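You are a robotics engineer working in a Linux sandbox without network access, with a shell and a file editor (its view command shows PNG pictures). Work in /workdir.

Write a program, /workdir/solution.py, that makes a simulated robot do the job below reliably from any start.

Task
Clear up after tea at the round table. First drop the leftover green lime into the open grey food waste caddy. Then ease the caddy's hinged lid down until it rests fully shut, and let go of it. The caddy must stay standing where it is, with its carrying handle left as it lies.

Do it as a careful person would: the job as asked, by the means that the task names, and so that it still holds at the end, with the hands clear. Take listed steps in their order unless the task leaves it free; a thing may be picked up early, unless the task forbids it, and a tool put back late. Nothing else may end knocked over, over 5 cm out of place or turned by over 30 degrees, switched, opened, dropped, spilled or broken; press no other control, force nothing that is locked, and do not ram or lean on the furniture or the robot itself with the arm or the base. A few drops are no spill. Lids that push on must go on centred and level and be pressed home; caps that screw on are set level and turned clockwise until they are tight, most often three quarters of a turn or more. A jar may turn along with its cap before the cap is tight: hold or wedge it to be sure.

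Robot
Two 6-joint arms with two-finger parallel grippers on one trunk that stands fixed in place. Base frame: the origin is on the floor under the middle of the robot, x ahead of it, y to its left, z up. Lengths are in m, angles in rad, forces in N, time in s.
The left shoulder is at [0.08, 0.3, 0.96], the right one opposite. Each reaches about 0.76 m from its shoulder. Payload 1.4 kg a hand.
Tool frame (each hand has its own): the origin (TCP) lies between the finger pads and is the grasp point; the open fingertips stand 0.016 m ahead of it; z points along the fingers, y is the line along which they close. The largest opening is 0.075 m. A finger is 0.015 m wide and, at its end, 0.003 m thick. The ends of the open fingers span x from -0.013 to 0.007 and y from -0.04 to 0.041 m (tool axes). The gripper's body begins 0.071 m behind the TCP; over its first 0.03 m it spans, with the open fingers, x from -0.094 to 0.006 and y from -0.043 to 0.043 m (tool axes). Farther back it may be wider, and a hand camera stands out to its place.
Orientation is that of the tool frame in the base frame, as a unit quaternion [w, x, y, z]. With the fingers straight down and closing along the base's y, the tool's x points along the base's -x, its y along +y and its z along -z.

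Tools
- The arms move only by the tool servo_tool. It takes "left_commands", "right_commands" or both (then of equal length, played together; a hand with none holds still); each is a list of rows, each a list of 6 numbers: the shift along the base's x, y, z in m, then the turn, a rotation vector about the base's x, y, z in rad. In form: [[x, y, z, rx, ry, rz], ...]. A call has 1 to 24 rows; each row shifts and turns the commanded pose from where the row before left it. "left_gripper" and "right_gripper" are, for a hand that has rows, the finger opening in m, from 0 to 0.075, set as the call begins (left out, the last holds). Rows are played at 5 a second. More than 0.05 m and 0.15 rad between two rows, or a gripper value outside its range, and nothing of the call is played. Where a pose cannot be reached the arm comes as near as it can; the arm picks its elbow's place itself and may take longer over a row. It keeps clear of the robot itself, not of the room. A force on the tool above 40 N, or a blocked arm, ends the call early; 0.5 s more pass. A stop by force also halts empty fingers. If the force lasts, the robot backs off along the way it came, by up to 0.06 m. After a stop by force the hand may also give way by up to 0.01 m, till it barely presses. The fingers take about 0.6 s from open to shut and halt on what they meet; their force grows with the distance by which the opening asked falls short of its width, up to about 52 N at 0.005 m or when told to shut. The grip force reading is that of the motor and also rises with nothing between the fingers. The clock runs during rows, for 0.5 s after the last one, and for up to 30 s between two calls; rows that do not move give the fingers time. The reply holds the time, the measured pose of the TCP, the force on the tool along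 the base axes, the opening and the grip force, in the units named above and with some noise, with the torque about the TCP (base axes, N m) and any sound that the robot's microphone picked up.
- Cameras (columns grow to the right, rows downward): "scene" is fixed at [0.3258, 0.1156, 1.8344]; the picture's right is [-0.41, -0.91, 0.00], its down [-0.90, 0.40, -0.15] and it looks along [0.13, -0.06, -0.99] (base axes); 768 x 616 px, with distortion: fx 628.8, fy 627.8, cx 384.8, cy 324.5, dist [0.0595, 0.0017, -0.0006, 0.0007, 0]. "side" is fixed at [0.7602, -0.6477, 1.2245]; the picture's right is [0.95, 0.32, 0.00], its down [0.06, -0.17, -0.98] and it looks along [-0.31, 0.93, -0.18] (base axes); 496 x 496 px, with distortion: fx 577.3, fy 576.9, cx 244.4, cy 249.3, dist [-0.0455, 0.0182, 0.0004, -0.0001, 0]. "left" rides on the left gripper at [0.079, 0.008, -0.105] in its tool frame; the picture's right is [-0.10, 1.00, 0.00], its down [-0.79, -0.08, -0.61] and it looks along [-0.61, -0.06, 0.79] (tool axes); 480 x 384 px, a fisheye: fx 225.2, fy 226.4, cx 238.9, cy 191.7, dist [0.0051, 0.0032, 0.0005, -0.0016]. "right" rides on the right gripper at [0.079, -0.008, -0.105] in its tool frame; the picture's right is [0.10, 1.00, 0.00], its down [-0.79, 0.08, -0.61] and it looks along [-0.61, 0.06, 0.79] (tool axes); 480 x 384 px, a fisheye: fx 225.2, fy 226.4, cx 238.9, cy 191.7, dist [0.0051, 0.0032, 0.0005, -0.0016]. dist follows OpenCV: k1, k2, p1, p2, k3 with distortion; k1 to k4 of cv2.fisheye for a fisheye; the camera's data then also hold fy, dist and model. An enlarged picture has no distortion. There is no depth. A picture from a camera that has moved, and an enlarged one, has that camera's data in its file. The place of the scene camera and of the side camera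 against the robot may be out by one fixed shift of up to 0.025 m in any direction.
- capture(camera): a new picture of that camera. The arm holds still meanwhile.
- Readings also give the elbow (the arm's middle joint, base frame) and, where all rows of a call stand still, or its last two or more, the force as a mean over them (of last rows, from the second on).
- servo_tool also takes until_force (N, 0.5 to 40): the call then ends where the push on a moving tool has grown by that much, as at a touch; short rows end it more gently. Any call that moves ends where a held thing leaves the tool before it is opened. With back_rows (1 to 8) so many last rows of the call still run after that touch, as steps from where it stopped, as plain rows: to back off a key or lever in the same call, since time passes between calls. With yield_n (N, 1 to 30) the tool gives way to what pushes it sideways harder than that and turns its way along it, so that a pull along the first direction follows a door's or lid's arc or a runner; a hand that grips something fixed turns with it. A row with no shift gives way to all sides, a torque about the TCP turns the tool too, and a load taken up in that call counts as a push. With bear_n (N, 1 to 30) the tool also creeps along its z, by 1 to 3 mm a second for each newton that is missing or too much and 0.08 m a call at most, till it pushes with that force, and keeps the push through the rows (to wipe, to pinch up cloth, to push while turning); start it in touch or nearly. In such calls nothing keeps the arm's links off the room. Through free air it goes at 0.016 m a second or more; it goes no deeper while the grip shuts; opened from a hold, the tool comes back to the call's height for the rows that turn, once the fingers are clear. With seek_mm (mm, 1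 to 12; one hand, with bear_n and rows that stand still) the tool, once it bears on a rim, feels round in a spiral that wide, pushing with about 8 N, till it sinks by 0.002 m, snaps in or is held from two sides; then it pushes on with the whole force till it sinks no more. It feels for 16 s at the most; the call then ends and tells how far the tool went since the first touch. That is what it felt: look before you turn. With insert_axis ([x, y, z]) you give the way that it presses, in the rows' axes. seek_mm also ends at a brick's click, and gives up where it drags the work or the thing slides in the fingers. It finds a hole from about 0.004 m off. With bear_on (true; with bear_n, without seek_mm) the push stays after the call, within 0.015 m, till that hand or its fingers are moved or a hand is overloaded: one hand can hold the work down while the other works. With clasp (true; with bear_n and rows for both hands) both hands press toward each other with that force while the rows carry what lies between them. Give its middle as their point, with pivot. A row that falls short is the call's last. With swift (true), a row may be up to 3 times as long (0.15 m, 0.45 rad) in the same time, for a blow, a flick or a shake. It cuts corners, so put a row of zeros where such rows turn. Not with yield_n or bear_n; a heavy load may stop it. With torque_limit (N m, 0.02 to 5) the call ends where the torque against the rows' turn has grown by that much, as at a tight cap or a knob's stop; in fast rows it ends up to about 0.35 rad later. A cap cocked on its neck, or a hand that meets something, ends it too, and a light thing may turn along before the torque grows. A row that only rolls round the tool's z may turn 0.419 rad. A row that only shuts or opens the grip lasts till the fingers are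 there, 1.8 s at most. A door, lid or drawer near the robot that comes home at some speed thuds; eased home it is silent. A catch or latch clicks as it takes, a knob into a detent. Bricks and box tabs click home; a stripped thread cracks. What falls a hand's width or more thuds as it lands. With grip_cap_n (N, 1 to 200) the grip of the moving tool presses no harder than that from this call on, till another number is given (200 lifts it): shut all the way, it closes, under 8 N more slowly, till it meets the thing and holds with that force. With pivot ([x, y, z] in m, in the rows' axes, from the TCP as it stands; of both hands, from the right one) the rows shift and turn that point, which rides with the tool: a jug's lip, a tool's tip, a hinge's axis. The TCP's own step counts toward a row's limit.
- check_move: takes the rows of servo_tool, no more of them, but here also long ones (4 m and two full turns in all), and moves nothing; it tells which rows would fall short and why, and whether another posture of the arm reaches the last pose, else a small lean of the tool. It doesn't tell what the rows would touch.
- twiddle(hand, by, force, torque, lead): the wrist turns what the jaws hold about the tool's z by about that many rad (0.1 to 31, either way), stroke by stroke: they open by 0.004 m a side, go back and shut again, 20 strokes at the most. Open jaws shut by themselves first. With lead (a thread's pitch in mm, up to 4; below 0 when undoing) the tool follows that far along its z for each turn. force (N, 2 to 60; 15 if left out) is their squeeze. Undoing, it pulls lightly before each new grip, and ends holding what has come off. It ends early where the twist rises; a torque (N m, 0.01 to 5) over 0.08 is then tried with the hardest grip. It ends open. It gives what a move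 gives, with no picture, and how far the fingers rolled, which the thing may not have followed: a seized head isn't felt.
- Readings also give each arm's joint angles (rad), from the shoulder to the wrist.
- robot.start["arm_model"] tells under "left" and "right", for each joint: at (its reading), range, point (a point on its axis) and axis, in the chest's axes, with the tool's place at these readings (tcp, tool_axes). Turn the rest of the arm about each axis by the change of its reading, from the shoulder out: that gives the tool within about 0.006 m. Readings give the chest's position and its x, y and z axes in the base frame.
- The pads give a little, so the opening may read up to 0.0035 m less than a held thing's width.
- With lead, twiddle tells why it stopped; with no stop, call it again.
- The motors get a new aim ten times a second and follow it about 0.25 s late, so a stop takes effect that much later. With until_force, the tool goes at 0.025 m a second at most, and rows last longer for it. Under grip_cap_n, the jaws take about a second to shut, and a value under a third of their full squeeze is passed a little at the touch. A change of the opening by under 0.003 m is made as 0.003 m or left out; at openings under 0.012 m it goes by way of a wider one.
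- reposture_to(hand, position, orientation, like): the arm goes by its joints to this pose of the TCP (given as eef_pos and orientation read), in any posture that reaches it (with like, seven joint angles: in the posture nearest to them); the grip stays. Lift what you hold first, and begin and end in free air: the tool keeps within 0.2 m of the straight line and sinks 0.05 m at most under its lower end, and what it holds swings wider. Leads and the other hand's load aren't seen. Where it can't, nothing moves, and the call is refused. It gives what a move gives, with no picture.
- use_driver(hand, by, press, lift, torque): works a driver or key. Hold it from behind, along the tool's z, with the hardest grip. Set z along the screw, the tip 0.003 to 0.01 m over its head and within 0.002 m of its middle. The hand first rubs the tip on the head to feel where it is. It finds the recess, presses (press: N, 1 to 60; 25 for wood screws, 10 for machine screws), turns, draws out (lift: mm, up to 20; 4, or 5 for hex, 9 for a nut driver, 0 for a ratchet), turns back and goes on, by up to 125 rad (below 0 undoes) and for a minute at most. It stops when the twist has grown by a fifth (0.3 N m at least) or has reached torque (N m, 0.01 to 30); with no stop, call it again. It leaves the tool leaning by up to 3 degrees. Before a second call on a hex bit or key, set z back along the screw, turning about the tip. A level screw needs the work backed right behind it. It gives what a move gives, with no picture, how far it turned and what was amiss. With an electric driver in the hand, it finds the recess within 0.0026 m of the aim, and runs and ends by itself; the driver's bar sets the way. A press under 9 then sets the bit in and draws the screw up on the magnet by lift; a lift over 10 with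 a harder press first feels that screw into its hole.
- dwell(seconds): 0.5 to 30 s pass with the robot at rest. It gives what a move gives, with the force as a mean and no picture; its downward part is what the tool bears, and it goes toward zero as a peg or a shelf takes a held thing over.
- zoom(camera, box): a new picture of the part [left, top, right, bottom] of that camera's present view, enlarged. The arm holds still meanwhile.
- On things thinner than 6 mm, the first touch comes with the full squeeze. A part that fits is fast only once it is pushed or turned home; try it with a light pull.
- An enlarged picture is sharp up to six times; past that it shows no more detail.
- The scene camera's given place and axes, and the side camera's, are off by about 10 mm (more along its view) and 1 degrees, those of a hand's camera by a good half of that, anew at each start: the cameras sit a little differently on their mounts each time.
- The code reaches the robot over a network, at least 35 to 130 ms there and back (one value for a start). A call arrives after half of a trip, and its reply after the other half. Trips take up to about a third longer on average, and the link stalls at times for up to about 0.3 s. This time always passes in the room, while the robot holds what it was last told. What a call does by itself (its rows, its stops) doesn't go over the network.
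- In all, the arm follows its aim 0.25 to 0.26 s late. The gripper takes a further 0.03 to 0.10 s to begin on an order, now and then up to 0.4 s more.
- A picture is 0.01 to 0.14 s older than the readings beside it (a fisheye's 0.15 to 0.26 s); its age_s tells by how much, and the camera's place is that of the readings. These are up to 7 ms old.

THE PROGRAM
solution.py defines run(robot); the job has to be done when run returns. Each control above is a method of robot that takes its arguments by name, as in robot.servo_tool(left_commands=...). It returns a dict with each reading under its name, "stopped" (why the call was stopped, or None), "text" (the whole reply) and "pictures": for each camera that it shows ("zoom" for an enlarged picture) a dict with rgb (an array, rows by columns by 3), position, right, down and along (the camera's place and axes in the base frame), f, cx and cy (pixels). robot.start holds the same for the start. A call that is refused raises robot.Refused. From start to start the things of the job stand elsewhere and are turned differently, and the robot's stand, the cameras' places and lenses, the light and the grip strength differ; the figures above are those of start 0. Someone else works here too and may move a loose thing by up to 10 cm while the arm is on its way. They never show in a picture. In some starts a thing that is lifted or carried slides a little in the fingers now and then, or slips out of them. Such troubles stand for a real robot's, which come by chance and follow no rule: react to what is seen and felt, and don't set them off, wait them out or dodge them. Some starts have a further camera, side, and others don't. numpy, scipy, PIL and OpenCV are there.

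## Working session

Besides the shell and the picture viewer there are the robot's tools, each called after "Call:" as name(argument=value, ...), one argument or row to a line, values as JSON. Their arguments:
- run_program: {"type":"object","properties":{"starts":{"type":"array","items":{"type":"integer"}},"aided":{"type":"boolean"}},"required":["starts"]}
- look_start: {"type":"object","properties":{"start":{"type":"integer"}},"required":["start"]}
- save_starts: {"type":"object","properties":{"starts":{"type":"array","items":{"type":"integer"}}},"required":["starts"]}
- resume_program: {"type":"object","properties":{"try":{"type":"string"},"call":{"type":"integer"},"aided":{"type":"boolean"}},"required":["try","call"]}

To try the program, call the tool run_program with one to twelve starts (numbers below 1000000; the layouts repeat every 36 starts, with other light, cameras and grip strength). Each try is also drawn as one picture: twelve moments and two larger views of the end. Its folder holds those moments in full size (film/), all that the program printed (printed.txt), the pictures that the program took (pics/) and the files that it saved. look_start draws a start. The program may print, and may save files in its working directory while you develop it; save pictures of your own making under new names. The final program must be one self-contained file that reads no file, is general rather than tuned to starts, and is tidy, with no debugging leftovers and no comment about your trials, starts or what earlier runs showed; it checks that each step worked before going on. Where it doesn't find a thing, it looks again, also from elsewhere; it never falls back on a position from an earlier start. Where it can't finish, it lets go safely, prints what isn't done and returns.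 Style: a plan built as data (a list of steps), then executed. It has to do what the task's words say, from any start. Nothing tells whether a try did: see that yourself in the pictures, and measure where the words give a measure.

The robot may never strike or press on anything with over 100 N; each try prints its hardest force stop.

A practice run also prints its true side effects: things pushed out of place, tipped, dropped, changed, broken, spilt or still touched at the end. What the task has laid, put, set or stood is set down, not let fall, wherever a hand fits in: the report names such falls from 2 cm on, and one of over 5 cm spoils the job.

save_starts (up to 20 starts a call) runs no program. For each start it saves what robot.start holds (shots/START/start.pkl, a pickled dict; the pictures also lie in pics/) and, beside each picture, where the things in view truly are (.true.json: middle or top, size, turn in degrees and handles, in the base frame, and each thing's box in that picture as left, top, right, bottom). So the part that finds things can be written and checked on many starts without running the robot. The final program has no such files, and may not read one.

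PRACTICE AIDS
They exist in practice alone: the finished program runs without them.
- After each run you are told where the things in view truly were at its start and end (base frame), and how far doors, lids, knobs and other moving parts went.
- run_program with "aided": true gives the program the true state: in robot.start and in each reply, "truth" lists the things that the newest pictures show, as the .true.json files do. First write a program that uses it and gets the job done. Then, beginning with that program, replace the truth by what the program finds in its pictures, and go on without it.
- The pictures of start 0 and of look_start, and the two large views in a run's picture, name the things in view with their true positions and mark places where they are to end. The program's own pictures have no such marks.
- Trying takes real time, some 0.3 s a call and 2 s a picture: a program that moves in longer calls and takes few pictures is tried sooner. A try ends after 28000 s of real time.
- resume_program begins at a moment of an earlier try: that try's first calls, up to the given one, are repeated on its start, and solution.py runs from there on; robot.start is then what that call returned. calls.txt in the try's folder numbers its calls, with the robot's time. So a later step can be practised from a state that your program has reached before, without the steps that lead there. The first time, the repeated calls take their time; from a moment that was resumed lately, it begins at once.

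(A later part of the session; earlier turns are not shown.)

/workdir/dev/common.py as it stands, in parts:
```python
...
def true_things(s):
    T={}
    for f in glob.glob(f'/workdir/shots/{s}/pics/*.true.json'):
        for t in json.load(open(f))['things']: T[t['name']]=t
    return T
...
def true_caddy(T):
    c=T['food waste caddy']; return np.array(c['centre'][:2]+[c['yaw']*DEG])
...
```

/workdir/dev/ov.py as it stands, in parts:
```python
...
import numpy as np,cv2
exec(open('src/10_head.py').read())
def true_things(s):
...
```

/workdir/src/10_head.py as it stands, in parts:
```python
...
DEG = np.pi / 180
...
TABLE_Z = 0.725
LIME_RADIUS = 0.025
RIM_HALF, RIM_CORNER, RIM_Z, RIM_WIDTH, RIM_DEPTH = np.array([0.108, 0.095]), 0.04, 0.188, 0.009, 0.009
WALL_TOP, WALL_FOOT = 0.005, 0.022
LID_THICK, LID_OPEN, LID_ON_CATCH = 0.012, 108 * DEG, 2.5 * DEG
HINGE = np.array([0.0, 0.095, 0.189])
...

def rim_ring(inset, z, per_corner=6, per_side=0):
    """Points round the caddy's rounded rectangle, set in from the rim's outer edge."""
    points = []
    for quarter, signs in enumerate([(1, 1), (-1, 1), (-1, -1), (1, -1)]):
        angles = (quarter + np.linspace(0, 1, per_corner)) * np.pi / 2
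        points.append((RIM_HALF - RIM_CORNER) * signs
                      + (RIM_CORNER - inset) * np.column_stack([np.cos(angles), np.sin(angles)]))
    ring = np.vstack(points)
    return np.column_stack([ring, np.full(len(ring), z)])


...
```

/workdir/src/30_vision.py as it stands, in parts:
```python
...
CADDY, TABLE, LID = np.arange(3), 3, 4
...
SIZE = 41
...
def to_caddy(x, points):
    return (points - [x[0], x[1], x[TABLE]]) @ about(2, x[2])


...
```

```bash
cd /workdir; cat src/30_vision.py
```

```text
# ---------------------------------------------------------------- seeing

# The estimate's vector: the caddy's x, y and turn, the table's height, the lid's angle, then
# each camera's shift and tilt on its mount, then each arm's true minus read joint angles.
CADDY, TABLE, LID = np.arange(3), 3, 4
MOUNT = {name: 5 + 6 * i + np.arange(6) for i, name in enumerate(["scene", "side", "left", "right"])}
SLACK = {hand: 29 + 6 * i + np.arange(6) for i, hand in enumerate(HANDS)}
SIZE = 41

# The caddy's body and lid as [inset, height] profiles swept round the rim.
BODY_PROFILE = [(WALL_FOOT + 0.004, 0.0), (WALL_FOOT, 0.004), (WALL_TOP, RIM_Z - RIM_DEPTH),
                (0.0, RIM_Z - RIM_DEPTH), (0.0, RIM_Z - 0.002), (0.002, RIM_Z),
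                (RIM_WIDTH, RIM_Z), (RIM_WIDTH + 0.004, RIM_Z - 0.04)]
LID_PROFILE = [(0.003, HINGE[2]), (0.0, HINGE[2] + 0.003), (0.0005, HINGE[2] + 0.008),
               (0.005, HINGE[2] + LID_THICK)]
# A finger's outline as its hand's camera sees it, in the tool's frame, y from the inner face.
FINGER_OUTLINE = np.array([
    [0.007, 0.019, -0.068], [0.007, 0.019, -0.058], [0.007, 0.011, -0.035], [0.007, 0.005, -0.010],
    [0.007, 0.002, 0.013], [0.004, 0.0, 0.016], [-0.004, 0.0, 0.013], [-0.013, 0.0, 0.0],
    [-0.025, 0.0, -0.018], [-0.036, 0.0, -0.033]])


def spread(start, end, spacing):
    count = max(1, int(round(np.linalg.norm(end - start) / spacing)))
    return start + (np.arange(count)[:, None] + 0.5) / count * (end - start)


class Shell:
    """Points on the edges of a swept profile, each with the normals of the faces that meet there."""

    def __init__(self, profile, crease=None):
        rings = np.array([rim_ring(*level) for level in profile])
        onward = np.roll(rings, -1, 1)
        faces = unit(np.cross(onward[:-1] - rings[:-1], rings[1:] - rings[:-1]))
        below = np.concatenate([np.broadcast_to(-UP, faces[:1].shape), faces])
        above = np.concatenate([faces, np.broadcast_to(UP, faces[:1].shape)])
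        last = len(rings) - (crease is not None)
        edges = [(rings[k, j], onward[k, j], below[k, j], above[k, j], k == crease)
                 for k in range(last) for j in range(rings.shape[1])]
        edges += [(rings[k, j], rings[k + 1, j], faces[k, j - 1], faces[k, j], False)
                  for k in range(last - 1) for j in range(rings.shape[1])
                  if np.linalg.norm(rings[k, j] - rings[k + 1, j]) > 0.006]
        rows = [np.concatenate([point, unit(end - start), one, other, [sharp]])
                for start, end, one, other, sharp in edges for point in spread(start, end, 0.009)]
        self.points, self.along, self.one, self.other, sharp = np.split(np.array(rows), [3, 6, 9, 12], 1)
        self.sharp = sharp[:, 0] > 0

    def outline(self, eye):
        sight = eye - self.points
        one, other = (sight * self.one).sum(1) > 0, (sight * self.other).sum(1) > 0
        shown = (one != other) | (self.sharp & one)
        return self.points[shown], self.along[shown]


BODY_SHELL, LID_SHELL = Shell(BODY_PROFILE, crease=6), Shell(LID_PROFILE)


def to_world(x, points):
    return points @ about(2, x[2]).T + [x[0], x[1], x[TABLE]]


def to_caddy(x, points):
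    return (points - [x[0], x[1], x[TABLE]]) @ about(2, x[2])


class View:
    """One picture, with the readings that belong to it."""

    def __init__(self, name, reply, mount=None):
        self.name, self.lens, self.mount = name, reply["pictures"][name], mount
        self.axes = lens_axes(self.lens)
        self.joints = {hand: read_joints(reply, hand) for hand in HANDS}
        self.opening = {hand: reply[hand + "_opening"] for hand in HANDS}
        self.rgb = cv2.GaussianBlur(np.asarray(self.lens["rgb"], np.float32), (0, 0), 0.8)
        grey = self.rgb.mean(2)
        level = cv2.GaussianBlur(grey, (0, 0), 2.5) + 20
        red, green, blue = np.moveaxis(self.rgb / (grey[..., None] + 15), 2, 0)
        slopes = np.array([[cv2.Sobel(layer, cv2.CV_32F, dx, 1 - dx, scale=0.125) * gain
                            for layer, gain in [(grey, 1 / level), (red - green, 1.0), (green - blue, 0.5)]]
                           for dx in (1, 0)])
        self.tensor = np.dstack([(slopes[i] * slopes[j]).sum(0) for i, j in [(0, 0), (0, 1), (1, 1)]])
        self.edge_maps = {}

    def pose(self, x):
        """The camera's place and axes (right, down, along) under the estimate x."""
        error = x[MOUNT[self.name]]
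        if self.name not in HANDS:
            return self.lens["position"] + self.axes @ error[:3], self.axes @ turn(error[3:])
        place, axes = forward(self.name, self.joints[self.name] + x[SLACK[self.name]])
        return place + axes @ (self.mount[0] + error[:3]), axes @ self.mount[1] @ turn(error[3:])

    def bulge(self, radius):
        """How much the lens stretches a picture radius (an angle, for a fisheye)."""
        k = np.asarray(self.lens.get("dist", np.zeros(5)))
        k = k if self.lens.get("model") == "fisheye" else k[[0, 1, 4]]
        return 1 + sum(c * radius ** (2 * i + 2) for i, c in enumerate(k))

    def project(self, x, points):
        eye, axes = self.pose(x)
        seen = (points - eye) @ axes
        off_axis = np.maximum(np.linalg.norm(seen[..., :2], axis=-1), 1e-9)
        angle = np.arctan2(off_axis, seen[..., 2])
        radius = angle if self.lens.get("model") == "fisheye" else np.tan(np.minimum(angle, 1.2))
        flat = seen[..., :2] * (radius * self.bulge(radius) / off_axis)[..., None]
        return flat * [self.lens["f"], self.lens.get("fy", self.lens["f"])] + self.middle()

    def rays(self, x, pixels):
        flat = (pixels - self.middle()) / [self.lens["f"], self.lens.get("fy", self.lens["f"])]
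        radius = bent = np.linalg.norm(flat, axis=-1, keepdims=True)
        for _ in range(4):
            radius = bent / self.bulge(radius)
        angle = radius if self.lens.get("model") == "fisheye" else np.arctan(radius)
        return np.concatenate([unit(flat) * np.sin(angle), np.cos(angle)], -1) @ self.pose(x)[1].T

    def middle(self):
        return np.array([self.lens["cx"], self.lens["cy"]])

    def contains(self, pixels):
        height, width = self.rgb.shape[:2]
        inside = ((pixels > 3) & (pixels < [width - 4, height - 4])).all(-1)
        if self.lens.get("model") == "fisheye":
            inside &= np.linalg.norm(pixels - self.middle(), axis=-1) < width / 2 - 10
        return inside

    def behind_robot(self, x, points):
        eye = self.pose(x)[0]
        hidden = np.zeros(len(points), bool)
        for hand in HANDS:
            centres, radii = arm_balls(hand, self.joints[hand] + x[SLACK[hand]], self.opening[hand])
            keep = np.linalg.norm(centres - eye, axis=1) > radii + 0.035
            centres, radii = centres[keep] - eye, radii[keep]
            depth = np.clip(unit(points - eye) @ centres.T, 0, np.linalg.norm(points - eye, axis=1)[:, None])
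            miss = np.linalg.norm(depth[..., None] * unit(points - eye)[:, None] - centres, axis=2)
            hidden |= (miss < radii + 0.006).any(1)
        return hidden

    def sample(self, image, pixels):
        pixels = pixels.astype(np.float32)
        return cv2.remap(image, pixels[..., 0], pixels[..., 1], cv2.INTER_LINEAR)

    def edge_map(self, blur):
        """Edge strength from 0 to 1 for each of eight directions across the edge."""
        if blur not in self.edge_maps:
            angles = np.arange(8) * np.pi / 8
            maps = edge_strength(self.tensor[None], np.column_stack([np.cos(angles), np.sin(angles)])[:, None, None])
            self.edge_maps[blur] = np.array([cv2.GaussianBlur(np.float32(m / (m + 0.04)), (0, 0), blur) for m in maps])
        return self.edge_maps[blur]


def lens_axes(lens):
    return Rotation.from_matrix(np.column_stack([lens["right"], lens["down"], lens["along"]])).as_matrix()


def edge_strength(tensor, normals):
    """How much more the picture changes across an edge with these normals than along it."""
    nx, ny = normals[..., 0], normals[..., 1]
    across = tensor[..., 0] * nx * nx + 2 * tensor[..., 1] * nx * ny + tensor[..., 2] * ny * ny
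    lengthways = tensor[..., 0] + tensor[..., 2] - across
    return np.maximum(np.sqrt(np.abs(across)) - np.sqrt(np.abs(lengthways)), 0)


def caddy_outline(view, x):
    """The caddy's edges in view: a function from an estimate to their points, and their directions."""
    eye = to_caddy(x, view.pose(x)[0])
    body, body_along = BODY_SHELL.outline(eye)
    lid, lid_along = LID_SHELL.outline(swing(eye, -x[LID]))
    points = np.vstack([body, swing(lid, x[LID])])
    along = np.vstack([body_along, lid_along @ about(0, x[LID])])
    on_lid = np.arange(len(points)) >= len(body)
    sight = points[:, None] + unit(eye - points)[:, None] * np.arange(0.006, 0.3, 0.007)[:, None]
    shown = ((body_distance(sight).min(1) > -0.002) & ((lid_distance(sight, x[LID]).min(1) > 0) | on_lid)
             & ~view.behind_robot(x, to_world(x, points)) & view.contains(view.project(x, to_world(x, points))))
    body, lid = body[shown[~on_lid]], lid[shown[on_lid]]
    return (lambda y: to_world(y, np.vstack([body, swing(lid, y[LID])]))), along[shown] @ about(2, x[2]).T


def finger_outline(view, x):
    """As caddy_outline, for the fingers of the hand that carries the camera."""
    hand, points, along = view.name, [], []
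    for side in (1, -1):
        corners = (FINGER_OUTLINE + [0, view.opening[hand] / 2, 0]) * [1, side, 1]
        for start, end in zip(corners, corners[1:]):
            run = spread(start, end, 0.003)
            points += list(run)
            along += [unit(end - start)] * len(run)

    def placed(y):
        place, axes = forward(hand, view.joints[hand] + y[SLACK[hand]])
        return place + np.array(points) @ axes.T
    return placed, np.array(along) @ forward(hand, view.joints[hand] + x[SLACK[hand]])[1].T


def linearise(view, x, outline, free):
    """An outline's pixels, its normals, and how the pixels move with the free parts of the estimate."""
    placed, along = outline(view, x)
    pixels = view.project(x, placed(x))
    normals = unit(view.project(x, placed(x) + 1e-4 * along) - pixels)[:, ::-1] * [1, -1]
    nudged = x + 1e-5 * np.eye(SIZE)[free]
    slopes = np.stack([view.project(y, placed(y)) - pixels for y in nudged], -1) / 1e-5
    return pixels, normals, slopes


def nearest_edges(view, pixels, normals, reach):
    """The offset along each normal to the likeliest edge within reach, and its weight."""
    steps = np.arange(-reach - 1, reach + 1.01, 0.5)
    line = pixels[:, None] + normals[:, None] * steps[:, None]
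    strength = edge_strength(view.sample(view.tensor, line), normals[:, None])
    before, here, after = strength[:, :-2], strength[:, 1:-1], strength[:, 2:]
    appeal = ((here >= before) & (here > after)) * here / (here + 0.03) * np.exp(-(steps[1:-1] / reach) ** 2)
    best = np.arange(len(pixels)), appeal.argmax(1)
    bend = np.minimum(before[best] - 2 * here[best] + after[best], -1e-9)
    offsets = steps[1:-1][best[1]] + np.clip(0.25 * (before[best] - after[best]) / bend, -0.5, 0.5)
    return offsets, (appeal[best] > 0) * here[best] ** 2 / (here[best] ** 2 + 0.025 ** 2)


def snap(view, start, prior, stiffness, outline, free, reaches):
    """Pull an outline onto the picture's edges: the estimate, what the edges tell, and the match."""
    x, told, match = start.copy(), 0 * stiffness, 0.0
    for reach in reaches:
        if len(outline(view, x)[1]) < 25:
            return x, 0 * stiffness, 0.0
        pixels, normals, slopes = linearise(view, x, outline, free)
        offsets, weights = nearest_edges(view, pixels, normals, reach)
        rows, step = np.einsum("ni,nik->nk", normals, slopes), np.zeros(len(free))
        for _ in range(4):
            misses = offsets - rows @ step
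            trust = weights / (1 + (misses / (0.4 * reach)) ** 2) ** 2 / 2.0 ** 2
            told = rows.T @ (rows * trust[:, None])
            step = np.linalg.solve(told + stiffness, rows.T @ (trust * offsets) + stiffness @ (prior - x)[free])
        x[free] += step
        match = np.mean(weights * np.exp(-0.5 * misses ** 2))
    return x, told, match


def likely_starts(view, x, doubt, outline, free, count):
    """Estimates, drawn within the doubt, that lay the outline best on the picture's edges."""
    if len(outline(view, x)[1]) < 25:
        return []
    pixels, normals, slopes = linearise(view, x, outline, free)
    direction = np.round(np.arctan2(normals[:, 1], normals[:, 0]) / (np.pi / 8)).astype(int) % 8
    root, random = np.linalg.cholesky(doubt), np.random.default_rng(0)
    slopes = (slopes @ root).reshape(-1, len(free))
    blur_of_draw = np.sqrt((slopes ** 2).sum(1).mean())
    draws = random.normal(size=(4000, len(free))) * 1.2
    groups = np.arange(len(draws))
    for blur in (4.0, 2.5, 1.5, 1.0):
        moved = np.round(pixels + (draws @ slopes.T).reshape(len(draws), -1, 2)).astype(int)
        moved = np.clip(moved, 0, np.array(view.rgb.shape[1::-1]) - 1)
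        scores = view.edge_map(blur)[direction, moved[..., 1], moved[..., 0]].mean(1)
        order = np.argsort(-scores + 0.001 * (draws ** 2).sum(1))
        best = order[np.sort(np.unique(groups[order], return_index=True)[1])][:4 * count]
        kept, groups = draws[best], np.repeat(np.arange(len(best)), 100)
        draws = kept[groups] + random.normal(size=(len(groups), len(free))) * min(0.7, 0.7 * blur / blur_of_draw)
    return [x + np.eye(SIZE)[free].T @ root @ draw for draw in kept[:count]]


class Estimate:
    """The vector x and its covariance, refined picture by picture."""

    def __init__(self):
        self.x, sigma = np.zeros(SIZE), np.zeros(SIZE)
        self.x[TABLE], self.x[LID] = TABLE_Z, LID_OPEN
        sigma[CADDY], sigma[TABLE], sigma[LID] = 1.0, 0.003, 1.0 * DEG
        for name, index in MOUNT.items():
            sigma[index[:3]] = 0.0045 if name in HANDS else [0.013, 0.013, 0.022]
            sigma[index[3:]] = (0.45 if name in HANDS else 0.7) * DEG
        for index in SLACK.values():
            self.x[index] = np.array([0, 0.3, 0.4, 0.7, 0, 0]) * DEG
            sigma[index] = np.array([0.8, 0.9, 1.0, 1.5, 1.5, 1.5]) * DEG
        self.cov = np.diag(sigma ** 2)

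    def loosen(self, index, sigma):
        self.cov[index, index] += np.square(sigma)

    def assume(self, index, value, sigma):
        self.x[index] = value
        self.cov[index, :] = self.cov[:, index] = 0
        self.loosen(index, sigma)

    def free_for(self, view, outline):
        if outline is finger_outline:
            return MOUNT[view.name]
        return np.concatenate([CADDY, [TABLE, LID], MOUNT[view.name], SLACK.get(view.name, CADDY[:0])])

    def best_fit(self, view, outline, starts=None):
        """The best match of an outline from several starts, without changing the estimate."""
        free = self.free_for(view, outline)
        doubt = self.cov[np.ix_(free, free)]
        stiffness = np.linalg.inv(doubt)
        if starts is None:
            starts = [self.x] + likely_starts(view, self.x, doubt, outline, free, 5)

        def merit(fit):
            change = (fit[0] - self.x)[free]
            return fit[2] - 0.003 * change @ stiffness @ change
        rough = max((snap(view, start, self.x, stiffness, outline, free, (4, 3, 2)) for start in starts), key=merit)
        return snap(view, rough[0], self.x, stiffness, outline, free, (3, 2, 2))

    def absorb(self, view, outline, least, starts=None):
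        """Take in what a picture shows of an outline, if it matches at least that well."""
        free = self.free_for(view, outline)
        x, told, match = self.best_fit(view, outline, starts)
        if match >= least:
            doubt = self.cov[np.ix_(free, free)]
            gain = self.cov[:, free] @ np.linalg.inv(doubt)
            self.x = self.x + gain @ (x - self.x)[free]
            cov = self.cov - gain @ (doubt - np.linalg.inv(np.linalg.inv(doubt) + told)) @ gain.T
            self.cov = (cov + cov.T) / 2
        return match >= least


def hand_mount(reply, hand):
    """Where a hand's camera is said to sit, in its tool's frame."""
    place, axes = forward(hand, read_joints(reply, hand))
    lens = reply["pictures"][hand]
    return (lens["position"] - place) @ axes, axes.T @ lens_axes(lens)


def top_view(view, x, height, cell):
    """A grid over the robot's work space at this height, and its pixels in the picture."""
    grid = np.stack(np.meshgrid(np.arange(0.1, 1.0, cell), np.arange(-0.55, 0.55, cell), [height],
                                indexing="ij"), -1)[:, :, 0]
    return grid, view.project(x, grid)


def rim_candidates(view, x, count=6):
    """Poses of the caddy, both ways round, at which an overhead picture shows something like its rim."""
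    cell = 0.003
    grid, pixels = top_view(view, x, x[TABLE] + RIM_Z, cell)
    steps = unit(np.array([np.gradient(pixels, axis=i) for i in (0, 1)]))
    tensor, maps = view.sample(view.tensor, pixels), []
    for angle in np.arange(12) * np.pi / 12:
        strength = edge_strength(tensor, unit(np.cos(angle) * steps[0] + np.sin(angle) * steps[1]))
        maps.append(np.pad(cv2.GaussianBlur(np.float32(strength / (strength + 0.04)), (0, 0), 1.3), 60))
    corners = [rim_ring(inset, 0) for inset in (0.0, RIM_WIDTH)]
    edges = [(point, end - start) for ring in corners for start, end in zip(ring, np.roll(ring, -1, 0))
             for point in spread(start, end, 0.014)]
    yaws = np.arange(0, np.pi, 5 * DEG)
    scores = np.zeros((len(yaws),) + grid.shape[:2], np.float32)
    for score, yaw in zip(scores, yaws):
        for point, along in edges:
            i, j = 60 + np.round(about(2, yaw) @ point / cell).astype(int)[:2]
            across = int(round((np.arctan2(along[1], along[0]) + yaw + np.pi / 2) / (np.pi / 12))) % 12
            score += maps[across][i:i + grid.shape[0], j:j + grid.shape[1]]
    found = []
    for _ in range(count):
        k, i, j = np.unravel_index(scores.argmax(), scores.shape)
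        scores[(k + np.arange(-4, 5)) % len(yaws), max(i - 6, 0):i + 7, max(j - 6, 0):j + 7] = 0
        found += [np.concatenate([grid[i, j, :2], [yaws[k] + flip], x[3:]]) for flip in (0, -np.pi)]
    return found
```

```bash
cd /workdir; cat dev/common.py dev/t_scene.py dev/t_ov.py dev/lib.py dev/watchdog.py dev/e3.py dev/fitsag.py; ls runs/009_start29 runs/009_start29/pics | head -60; cat shots/0/pics/*scene.true.json | head -80
```

```text
import sys,json,pickle,glob,os,time
import numpy as np,cv2
np.set_printoptions(precision=3,suppress=True,linewidth=170)
for _f in sorted(glob.glob('/workdir/src/[0-9]*.py')): exec(compile(open(_f).read(),_f,'exec'))
def true_things(s):
    T={}
    for f in glob.glob(f'/workdir/shots/{s}/pics/*.true.json'):
        for t in json.load(open(f))['things']: T[t['name']]=t
    return T
def load(s): return pickle.load(open(f'/workdir/shots/{s}/start.pkl','rb'))
def true_caddy(T):
    c=T['food waste caddy']; return np.array(c['centre'][:2]+[c['yaw']*DEG])
def wrap(a): return (a+np.pi)%(2*np.pi)-np.pi
def draw(view,x,outlines,scale=1,gamma=0.7):
    im=(255*(view.lens['rgb'][...,::-1]/255.)**gamma).astype('u1')
    im=cv2.resize(im,None,fx=scale,fy=scale,interpolation=cv2.INTER_CUBIC)
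    for o in outlines:
        pl,al=o(view,x)
        if len(al):
            for u in view.project(x,pl(x)): cv2.circle(im,tuple(np.int32(((u+0.5)*scale-0.5)*8)),9,(0,255,0),-1,cv2.LINE_AA,3)
    return im
def sheet(ims,f,cols=4):
    ims=list(ims); h=max(i.shape[0] for i in ims); w=max(i.shape[1] for i in ims)
    ims=[cv2.copyMakeBorder(i,0,h-i.shape[0],0,w-i.shape[1],0) for i in ims]
    while len(ims)%cols: ims.append(np.zeros_like(ims[0]))
    cv2.imwrite(f,np.vstack([np.hstack(ims[i:i+cols]) for i in range(0,len(ims),cols)]))
exec(open('dev/common.py').read())
ss=[int(a) for a in sys.argv[1:]] or sorted(int(x) for x in os.listdir('shots'))
errs=[];res={}
for s in ss:
    d=load(s); T=true_things(s); t=time.time(); E=Estimate(); v=View('scene',d)
    E.x[CADDY]=[0.55,0,0]; E.loosen(2,10.)
    C=rim_candidates(v,E.x); t1=time.time()-t
    ms=[E.best_fit(v,caddy_outline,[c]) for c in C]
    ms.sort(key=lambda m:-m[2]); x=ms[0][0]
    other=max(m[2] for m in ms if np.abs(m[0][:2]-x[:2]).max()>0.03 or abs(wrap(m[0][2]-x[2]))>0.3)
    e=x[:3]-true_caddy(T); e[2]=wrap(e[2]); errs.append(e*[1000,1000,1/DEG]); res[s]=x
    print(s,errs[-1].round(1),'match %.2f other %.2f lid %.1f'%(ms[0][2],other,x[LID]/DEG),'%.1f %.1f s'%(t1,time.time()-t))
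print(np.mean(errs,0),np.std(errs,0)); pickle.dump(res,open('dev/scene_fit.pkl','wb'))
exec(open('dev/common.py').read())
res=pickle.load(open('dev/scene_fit.pkl','rb')); ims=[]
for s in (23,25,28,12):
    v=View('scene',load(s)); x=res[s]; im=draw(v,x,[caddy_outline],2)
    u=(v.project(x,to_world(x,np.array([0,0.05,0.2])))*2).astype(int)
    im=cv2.copyMakeBorder(im,300,300,300,300,0); ims.append(im[u[1]:u[1]+600,u[0]+50:u[0]+550])
for s in (3,5,7,11):
    d=load(s); v=View('side',d); E=Estimate(); E.assume(CADDY,true_caddy(true_things(s)),[1e-3,1e-3,5e-3])
    x,_,m=E.best_fit(v,caddy_outline); print(s,m); im=draw(v,x,[caddy_outline],2)
    u=(v.project(x,to_world(x,np.array([0,0.03,0.18])))*2).astype(int)
    im=cv2.copyMakeBorder(im,300,300,300,300,0); ims.append(im[u[1]:u[1]+600,u[0]+50:u[0]+550])
sheet(ims,'dev/a.png')
import numpy as np, pickle
from scipy.spatial.transform import Rotation as Rot
np.set_printoptions(precision=4,suppress=True,linewidth=160)
def unit(v):
    v=np.asarray(v,float); return v/np.linalg.norm(v)
def rot(v): return Rot.from_rotvec(v).as_matrix()
def rotvec(R): return Rot.from_matrix(R).as_rotvec()
def pose(r,h):
    q=r[h+'_orientation']; return np.array(r[h+'_eef_pos']),Rot.from_quat([q[1],q[2],q[3],q[0]]).as_matrix()
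def frame(z,y):
    z=unit(z); y=unit(y-z*(np.dot(y,z))); return np.column_stack([np.cross(y,z),y,z])
def truth(r): return {t['name']:t for t in r.get('truth',[])}
class Arm:
    def __init__(s,robot,h,r):
        s.robot=robot; s.h=h; s.cmd=list(pose(r,h)); s.r=r
    def go(s,p,R=None,step=0.03,tag='',**kw):
        h=s.h; R=s.cmd[1] if R is None else R; p=np.array(p,float)
        dp=p-s.cmd[0]; dr=rotvec(R@s.cmd[1].T)
        n=max(1,int(np.ceil(max(np.linalg.norm(dp)/step,np.linalg.norm(dr)/0.12))))
        rows=[list(map(float,np.r_[dp,dr]/n))]*n
        if 'grip' in kw: kw[h+'_gripper']=kw.pop('grip')
        while rows:
            r=s.robot.servo_tool(**{h+'_commands':rows[:24]},**kw); rows=rows[24:]
        s.cmd=[p,R]; s.r=r
        P,Q=pose(r,h)
        T=truth(r)
        extra={k:v for k,v in r.items() if not k.startswith(('left','right','chest')) and k not in('text','truth','pictures','clock','stopped')}
        print(tag,'P',P,'err',((P-p)*1000).round(1),np.degrees(rotvec(Q@R.T)).round(1),'F',r[h+'_wrist_force'],'op',r[h+'_opening'],r['stopped'],'lid',T.get('food waste caddy lid',{}).get('now'),T.get('food waste caddy',{}).get('centre'),extra)
        return r
def lidframe(T):
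    lid=T['food waste caddy lid']; c=np.array(T['food waste caddy']['centre']); yaw=np.radians(T['food waste caddy']['yaw'])
    front=np.array([np.sin(yaw),-np.cos(yaw),0]); ax=-np.array([np.cos(yaw),np.sin(yaw),0])
    return np.array(lid['pivot']),ax,front
up=np.array([0,0,1.])
SHOULDER_Z = 0.96
UPPER, FORE, FORE_BEND = 0.264, 0.2522, 0.2402
WRIST, HAND, TCP_SIDE = 0.074, 0.1666, 0.044
Q_LOW = np.array([-1.3, -1.536, 0.035, -1.536, -1.536, -2.059])
Q_HIGH = np.array([1.3, 2.059, 3.054, 1.536, 1.536, 2.059])
SIDE = {'left': 1.0, 'right': -1.0}
def rz(a):
    c,s,o,l=np.cos(a),np.sin(a),np.zeros_like(a),np.ones_like(a)
    return np.moveaxis(np.array([[c,-s,o],[s,c,o],[o,o,l]]),(0,1),(-2,-1))
def ry(a):
    c,s,o,l=np.cos(a),np.sin(a),np.zeros_like(a),np.ones_like(a)
    return np.moveaxis(np.array([[c,o,s],[o,l,o],[-s,o,c]]),(0,1),(-2,-1))
def rx(a):
    c,s,o,l=np.cos(a),np.sin(a),np.zeros_like(a),np.ones_like(a)
    return np.moveaxis(np.array([[l,o,o],[o,c,-s],[o,s,c]]),(0,1),(-2,-1))
def forward(hand,q):
    q=np.asarray(q,float)
    R1=rz(q[...,0])
    sh=np.array([0.06,0.3*SIDE[hand],SHOULDER_Z])+0.02*R1[...,0]
    el=sh+UPPER*(R1@ry(q[...,1]))[...,2]
    wr=el+FORE*(R1@ry(q[...,1]+q[...,2]-FORE_BEND))[...,2]
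    R4=R1@ry(q[...,1]+q[...,2]+q[...,3])
    kn=wr+WRIST*R4[...,2]
    R=R4@rx(q[...,4])@rz(q[...,5])
    return kn+HAND*R[...,2]+TCP_SIDE*R[...,0],R,np.stack([sh,el,wr,kn],-2)
def inverse(hand,p,R):
    kn=p-HAND*R[...,2]-TCP_SIDE*R[...,0]-np.array([0.06,0.3*SIDE[hand],SHOULDER_Z])
    q0=np.arctan2(kn[...,1],kn[...,0])
    M=rz(-q0)@R
    pitch=np.arctan2(M[...,0,2],M[...,2,2]); pitch=(pitch+np.pi/2)%(2*np.pi)-np.pi/2
    q4=-np.arcsin(np.clip(M[...,1,2],-1,1))
    q5=np.arctan2(M[...,1,0],M[...,1,1])
    r=np.hypot(kn[...,0],kn[...,1])-0.02-WRIST*np.sin(pitch); z=kn[...,2]-WRIST*np.cos(pitch)
    d=np.hypot(r,z)
    bend=np.arccos(np.clip((d*d-UPPER**2-FORE**2)/(2*UPPER*FORE),-1,1))
    q1=np.arctan2(r,z)-np.arctan2(FORE*np.sin(bend),UPPER+FORE*np.cos(bend))
    q2=bend+FORE_BEND
    q=np.stack([q0,q1,q2,pitch-q1-q2,q4,q5],-1)
    room=np.minimum(np.minimum(q-Q_LOW,Q_HIGH-q).min(-1),(UPPER+FORE-d)*10)
    return q,room
def joints(r,hand):
    a=np.array(r[hand+'_joint angles']); s=SIDE[hand]
    return np.array([-s*a[0],a[1],a[3],a[4],-s*(a[5]-np.pi/2),-s*a[6]])
import faulthandler as _fh, sys as _sys
_fh.dump_traceback_later(900, exit=True, file=open('watchdog.txt','w'))
def postures(h,P0,R0,seed,count=40):
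    rng=np.random.default_rng(seed); sg=SIDE[h]; out=[]
    for _ in range(20000):
        qq=np.array([sg*rng.uniform(-0.6,0.2),rng.uniform(0,1.3),rng.uniform(0.6,2.2),rng.uniform(-1,1.3),rng.uniform(-1.1,1.1),rng.uniform(-1.8,1.8)])
        P,R,_=forward(h,qq)
        if sg*P[1]<0.14 or sg*P[1]>0.38 or P[0]<0.35 or P[0]>0.7 or P[2]<0.89 or P[2]>1.15 or R[2,2]>0.1: continue
        t=np.linspace(0,1,20)[:,None]
        Ps=P0+(P-P0)*t; Rs=Rot.from_rotvec(rotvec(R@R0.T)*t).as_matrix()@R0
        if inverse(h,Ps,Rs)[1].min()<0.1: continue
        out.append((P,R)); P0,R0=P,R
        if len(out)==count: break
    return out
def run(robot):
    s=robot.start; T=truth(s); L=np.array(T['lime']['centre'])
    h='left' if L[1]>0.005 else 'right'; sg=SIDE[h]
    A=Arm(robot,h,s); log=[]; pics=[]
    def shot():
        r=robot.capture(camera=h); pics.append(({k:v for k,v in r.items() if k!='pictures'},r['pictures'][h])); return r
    az=np.arctan2(L[1]-0.3*sg,L[0]-0.06)
    R=frame([0.15*np.cos(az),0.15*np.sin(az),-1.],np.array([-np.sin(az),np.cos(az),0]))
    A.go(L+[0,0,0.15],R); shot()
    A.go(L+[0,0,0.06],R); shot()
    A.go(L+[0,0,0.004],R,step=0.01); shot()
    A.go(A.cmd[0],grip=0.0,grip_cap_n=25); robot.dwell(seconds=1); shot()
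    r=A.go(L+[0,0,0.16],R); shot()
    if r['stopped']: return
    r=A.go([0.4,0.25*sg,0.95],frame([1,0,-1.5],np.array([0,1.,0])))
    for P,R in postures(h,*A.cmd,seed=int(L[0]*1000)):
        r=A.go(P,R,step=0.04)
        if r['stopped']: break
        log.append((A.cmd,{k:v for k,v in r.items() if k!='pictures'}))
    shot()
    pickle.dump((h,log,pics),open('log.pkl','wb'))
import sys; sys.path.insert(0,'dev')
from lib import *
from scipy.optimize import least_squares
def torques(h,q):
    P,R,J=forward(h,q); sh,el,wr,kn=np.moveaxis(J,-2,0)
    R1=rz(q[...,0]); R4=R1@ry(q[...,1]+q[...,2]+q[...,3]); ay=R1[...,1]
    pts=[(sh+el)/2,(el+wr)/2,(wr+kn)/2,kn+0.07*R[...,2]]; m=[1.3,1.0,0.8,0.9]
    g=np.array([0,0,-9.81])
    def T(o,ax,i): return sum((np.cross(p-o,mm*g)*ax).sum(-1) for p,mm in zip(pts[i:],m[i:]))
    return np.stack([0*q[...,0],T(sh,ay,0),T(el,ay,1),T(wr,ay,2),T(kn,R4[...,0],3),0*q[...,0]],-1)
if __name__=='__main__':
  for s in (29,9,28,35):
    h,log,pics=pickle.load(open(f'runs/009_start{s}/log.pkl','rb'))
    log=[l for l in log if 'lime' in truth(l[1])]
    if s==29: log=log[:14]
    PR=[pose(r,h) for c,r in log]; P=np.array([a for a,b in PR]); R=np.array([b for a,b in PR])
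    q=inverse(h,P,R)[0]; L=np.array([truth(r)['lime']['centre'] for c,r in log])
    tau=torques(h,q)
    print(s,h,len(log),'world diff mean',(L-P).mean(0)*1000,'std',(L-P).std(0)*1000)
    def model(x,kind):
        dq=np.r_[x[3:9]]+0*q
        if kind>=1: dq=dq+tau*np.r_[0,x[9:13],0]
        if kind>=2: dq=dq+np.tanh(tau/0.1)*np.r_[0,0,0,0,x[13],0]
        p,r,_=forward(h,q+dq); return p+r@x[:3]
    for kind in (0,1,2):
        f=lambda x: np.r_[((model(x,kind)-L)*1000).ravel(),x[3:9]/0.03,x[9:]/0.03,x[:3]/0.02]
        o=least_squares(f,np.zeros(14)); res=(model(o.x,kind)-L)*1000
        print('  ',kind,'off',(o.x[:3]*1000).round(1),'dq',np.degrees(o.x[3:9]).round(2),'k deg/Nm',np.degrees(o.x[9:]).round(2),'rms',res.std(0).round(2))
    print('   tau range',tau.min(0),tau.max(0))
runs/009_start29:
calls.txt
film
film.png
log.pkl
pics
printed.txt
solution.py
watchdog.txt

runs/009_start29/pics:
000_left.json
000_left.png
000_right.json
000_right.png
000_scene.json
000_scene.png
000_side.json
000_side.png
002_left.json
002_left.png
004_left.json
004_left.png
007_left.json
007_left.png
010_left.json
010_left.png
013_left.json
013_left.png
064_left.json
064_left.png
{"time_s": 0.0, "things": [{"name": "lime", "centre": [0.333, 0.153, 0.744], "size": [0.052, 0.05, 0.048], "yaw": 72.0, "tilt": 34, "foot_top_z": [0.707, 0.78], "box": [336, 394, 366, 424]}, {"name": "food waste caddy", "centre": [0.573, 0.025, 0.819], "size": [0.216, 0.19, 0.188], "yaw": 20.0, "tilt": 0, "foot_top_z": [0.725, 0.913], "box": [275, 145, 444, 314]}, {"name": "food waste caddy lid", "centre": [0.53, 0.148, 1.004], "handles": [[0.52, 0.175, 1.1]], "moves": "turns", "axis": [-0.94, -0.34, 0.0], "pivot": [0.542, 0.114, 0.914], "now": 108.0, "shut_open": [0.0, 108.0], "box": [206, 209, 357, 336]}, {"name":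 "food waste caddy handle", "centre": [0.542, 0.113, 0.878], "handles": [[0.531, 0.144, 0.876]], "moves": "turns", "axis": [0.94, 0.34, 0.0], "pivot": [0.573, 0.025, 0.885], "now": -94.0, "shut_open": [-94.0, 94.0], "box": [261, 176, 415, 341]}, {"name": "marigold teacup", "centre": [0.829, 0.275, 0.754], "size": [0.107, 0.084, 0.059], "yaw": -43.0, "tilt": 0, "foot_top_z": [0.725, 0.784], "box": [138, 147, 192, 207]}]}
```

View /workdir/dev/a.png

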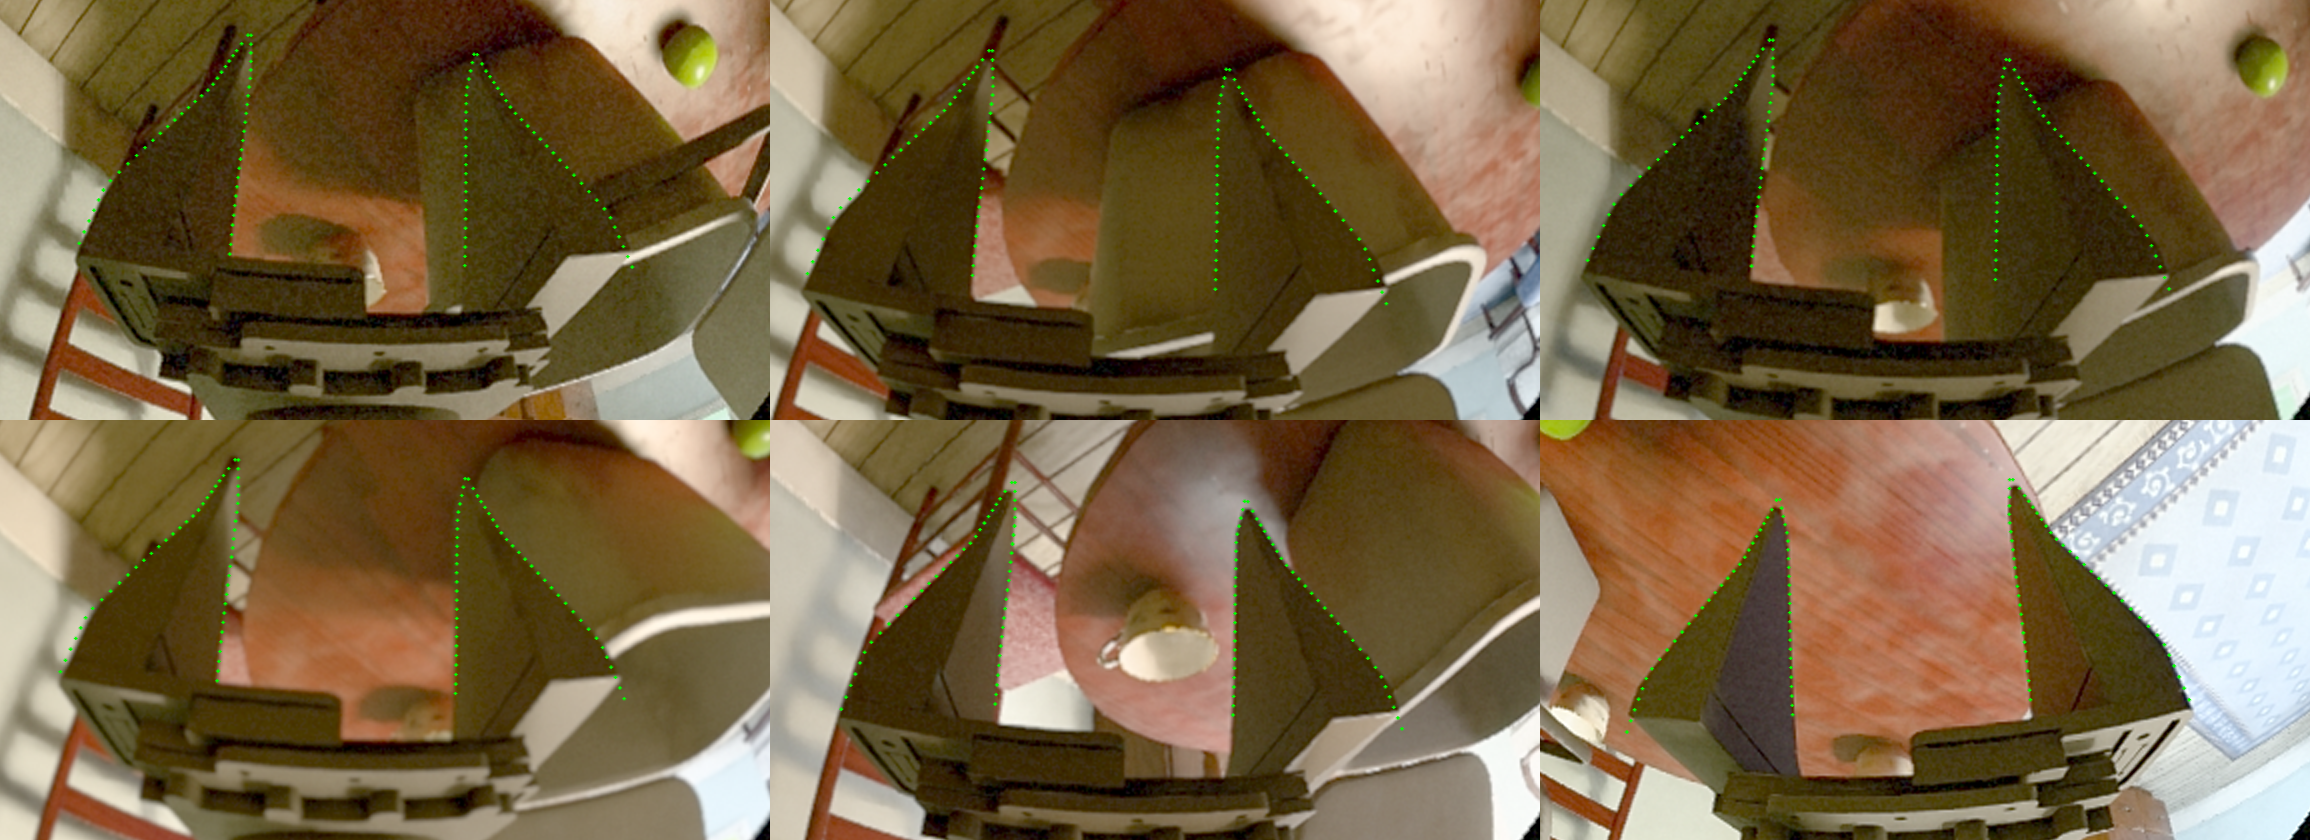

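```bash
cd /workdir; python - <<'E'
import re
s=open('src/10_head.py').read()
s=s.replace("RIM_HALF, RIM_CORNER, RIM_Z, RIM_WIDTH, RIM_DEPTH = np.array([0.108, 0.095]), 0.04, 0.188, 0.009, 0.009\nWALL_TOP, WALL_FOOT = 0.005, 0.022\nLID_THICK, LID_OPEN, LID_ON_CATCH = 0.012,","RIM_HALF, RIM_CORNER, RIM_Z, RIM_WIDTH, RIM_DEPTH = np.array([0.108, 0.095]), 0.04, 0.188, 0.0084, 0.009\nWALL_TOP, WALL_FOOT = 0.0062, 0.021\nLID_THICK, LID_OPEN, LID_ON_CATCH = 0.0125,")
s=s.replace("def rim_ring(inset, z, per_corner=6, per_side=0):","def rim_ring(inset, z):").replace("np.linspace(0, 1, per_corner)","np.linspace(0, 1, 6)")
open('src/10_head.py','w').write(s)
s=open('src/30_vision.py').read()
s=s.replace("LID_PROFILE = [(0.003, HINGE[2])","LID_PROFILE = [(0.004, HINGE[2])")
a=s.index("FINGER_OUTLINE = np.array(["); b=s.index("def spread")
s=s[:a]+'''FINGER_OUTLINE = np.array([
    [0.007, 0.0236, -0.068], [0.007, 0.0235, -0.05], [0.007, 0.0173, -0.035], [0.007, 0.007, -0.01],
    [0.007, 0.0034, 0.0122], [0.0115, -0.0002, 0.016], [-0.0034, -0.0002, 0.013], [-0.0156, 0.0, 0.0],
    [-0.0323, 0.0012, -0.018], [-0.0445, 0.0019, -0.033]])


'''+s[b:]
open('src/30_vision.py','w').write(s)
E
cat dev/fitfinger.py; python - <<'E'
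exec(open('/workdir/dev/common.py').read())
for s in range(36):
    T=true_things(s); c=true_caddy(T); L=np.array(T['lime']['centre'])
    x=np.zeros(SIZE); x[:3]=c; x[TABLE]=TABLE_Z
    cups=[(np.round(t['centre'][:2],2).tolist()) for n,t in T.items() if 'cup' in n]
    print(s,c[:2],round(c[2]/DEG),'lime',L[:2],'local',to_caddy(x,L)[:2],'cups',cups, [n for n in T if not any(k in n for k in('cup','lime','caddy'))])
E
```

```text
exec(open('dev/common.py').read())
G=globals(); views=[]
for s in range(36):
    d=load(s)
    for h in HANDS:
        E=Estimate(); v=View(h,d,hand_mount(d,h)); x,_,m=E.best_fit(v,finger_outline); v.edge_maps={}; views.append([v,E,x])
for h in HANDS:
    M=np.array([v.mount[0] for v,E,x in views if v.name==h])*1000; print(h,M.mean(0),M.std(0))
F0=FINGER_OUTLINE.copy(); idx=[(i,1) for i in range(5)]+[(4,2),(1,2)]+[(i,0) for i in range(5,10)]+[(5,1),(6,1),(8,1),(9,1)]
for it in range(8):
    H=np.eye(len(idx))/0.002**2; g=H@np.array([F0[k]-FINGER_OUTLINE[k] for k in idx]); ms=[]
    for w in views:
        v,E,x=w; free=E.free_for(v,finger_outline); S=np.linalg.inv(E.cov[np.ix_(free,free)])
        x,_,m=snap(v,x,E.x,S,finger_outline,free,(3,2)) if it!=4 else E.best_fit(v,finger_outline); v.edge_maps={}; w[2]=x; ms.append(m)
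        pix,n,sl=linearise(v,x,finger_outline,free); off,wt=nearest_edges(v,pix,n,4 if it<4 else 2.5); Js=[]
        for k in idx:
            FINGER_OUTLINE[k]+=1e-7; Js.append(((v.project(x,finger_outline(v,x)[0](x))-pix)*n).sum(1)/1e-7); FINGER_OUTLINE[k]-=1e-7
        Js=np.array(Js).T; Jx=np.einsum('ni,nik->nk',n,sl); W=wt/(1+(off/(2.5 if it<4 else 1.2))**2)**2
        Hxx=Jx.T@(Jx*W[:,None])+S; Hsx=Js.T@(Jx*W[:,None]); K=Hsx@np.linalg.inv(Hxx)
        H+=Js.T@(Js*W[:,None])-K@Hsx.T; g+=Js.T@(W*off)-K@(Jx.T@(W*off)+S@(E.x-x)[free])
    for k,dv in zip(idx,np.linalg.solve(H,g)): FINGER_OUTLINE[k]+=dv
    print(it,np.mean(ms).round(3),np.min(ms).round(3))
print(np.round(FINGER_OUTLINE,4).tolist())
for cam in HANDS:
    M=np.array([x[MOUNT[cam]] for v,E,x in views if v.name==cam])*[1e3,1e3,1e3,1/DEG,1/DEG,1/DEG]; print(cam,M.mean(0),M.std(0))
o=np.argsort(ms); print(np.array(ms)[o])
sheet([draw(views[i][0],views[i][2],[finger_outline],2,0.5)[280:700,130:900] for i in list(o[:4])+list(o[[30,60]])],'dev/a.png',3)
0 [0.573 0.025] 20 lime [0.333 0.153] local [-0.182  0.202] cups [[0.83, 0.28]] []
1 [ 0.565 -0.146] -117 lime [0.472 0.072] local [-0.152 -0.182] cups [[0.78, -0.26]] []
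2 [ 0.6   -0.132] -49 lime [0.463 0.041] local [-0.22  0.01] cups [[0.79, -0.27]] []
3 [ 0.548 -0.139] 26 lime [ 0.437 -0.015] local [-0.045  0.16 ] cups [[0.72, -0.28]] []
4 [ 0.566 -0.054] -122 lime [ 0.371 -0.02 ] local [ 0.075 -0.183] cups [[0.72, -0.2]] []
5 [0.626 0.037] -52 lime [0.437 0.243] local [-0.279 -0.022] cups [[0.77, -0.09], [0.83, 0.28]] []
6 [ 0.437 -0.038] -40 lime [0.358 0.112] local [-0.157  0.064] cups [[0.64, -0.12]] []
7 [ 0.534 -0.067] -45 lime [0.474 0.099] local [-0.16   0.075] cups [[0.71, -0.19]] []
8 [ 0.506 -0.098] -89 lime [0.374 0.06 ] local [-0.16  -0.129] cups [[0.77, -0.16]] []
9 [0.614 0.066] -80 lime [0.35  0.108] local [-0.087 -0.253] cups [] []
10 [0.676 0.027] 27 lime [0.486 0.133] local [-0.121  0.181] cups [[0.75, -0.18]] []
11 [0.658 0.027] 24 lime [0.638 0.26 ] local [0.076 0.221] cups [] []
12 [ 0.56  -0.137] -78 lime [0.371 0.047] local [-0.219 -0.147] cups [[0.8, -0.21]] []
13 [ 0.566 -0.118] -26 lime [0.429 0.066] local [-0.204  0.105] cups [[0.76, -0.24]] []
14 [0.655 0.095] -37 lime [0.454 0.215] local [-0.233 -0.025] cups [[0.83, 0.28]] []
15 [ 0.425 -0.045] -37 lime [0.324 0.122] local [-0.181  0.073] cups [[0.64, -0.12]] []
16 [ 0.489 -0.06 ] 158 lime [0.752 0.059] local [-0.199 -0.209] cups [[0.37, -0.24], [0.74, -0.3]] []
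17 [ 0.593 -0.155] 16 lime [0.451 0.07 ] local [-0.074  0.255] cups [[0.78, -0.26]] []
18 [0.658 0.092] -45 lime [0.43  0.173] local [-0.218 -0.104] cups [[0.83, 0.28]] []
19 [ 0.613 -0.095] -35 lime [0.347 0.009] local [-0.278 -0.067] cups [[0.76, -0.24]] []
20 [ 0.646 -0.079] -125 lime [ 0.386 -0.022] local [ 0.102 -0.246] cups [[0.78, -0.26]] []
21 [ 0.601 -0.042] -30 lime [0.36  0.047] local [-0.253 -0.043] cups [[0.75, -0.18]] []
22 [0.652 0.013] -123 lime [ 0.457 -0.029] local [ 0.141 -0.141] cups [[0.8, -0.14]] []
23 [ 0.486 -0.049] -35 lime [0.477 0.256] local [-0.182  0.245] cups [[0.76, -0.1], [0.83, 0.28]] []
24 [ 0.472 -0.057] -94 lime [0.367 0.101] local [-0.15  -0.116] cups [[0.62, -0.24]] []
25 [ 0.503 -0.018] 31 lime [0.402 0.121] local [-0.015  0.171] cups [[0.66, -0.14]] []
26 [ 0.489 -0.052] -167 lime [0.557 0.18 ] local [-0.118 -0.211] cups [[0.34, -0.22], [0.74, -0.3]] []
27 [ 0.609 -0.046] -54 lime [0.418 0.046] local [-0.187 -0.1  ] cups [[0.69, -0.24]] []
28 [ 0.569 -0.118] 9 lime [0.334 0.   ] local [-0.214  0.153] cups [[0.76, -0.24]] []
29 [ 0.544 -0.174] -54 lime [0.408 0.112] local [-0.311  0.058] cups [[0.78, -0.26]] []
30 [0.505 0.092] -40 lime [0.354 0.188] local [-0.177 -0.024] cups [[0.63, -0.11]] []
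31 [ 0.532 -0.106] -44 lime [0.411 0.013] local [-0.17   0.002] cups [[0.68, -0.26]] []
32 [ 0.547 -0.216] -42 lime [0.431 0.001] local [-0.231  0.084] cups [] ['cloth-bound book']
33 [ 0.581 -0.118] -58 lime [0.389 0.004] local [-0.205 -0.098] cups [[0.69, -0.32]] []
34 [0.58  0.037] -66 lime [ 0.394 -0.044] local [-0.002 -0.203] cups [[0.8, -0.2]] []
35 [ 0.561 -0.018] -118 lime [0.346 0.11 ] local [-0.012 -0.25 ] cups [[0.83, 0.28]] []
```

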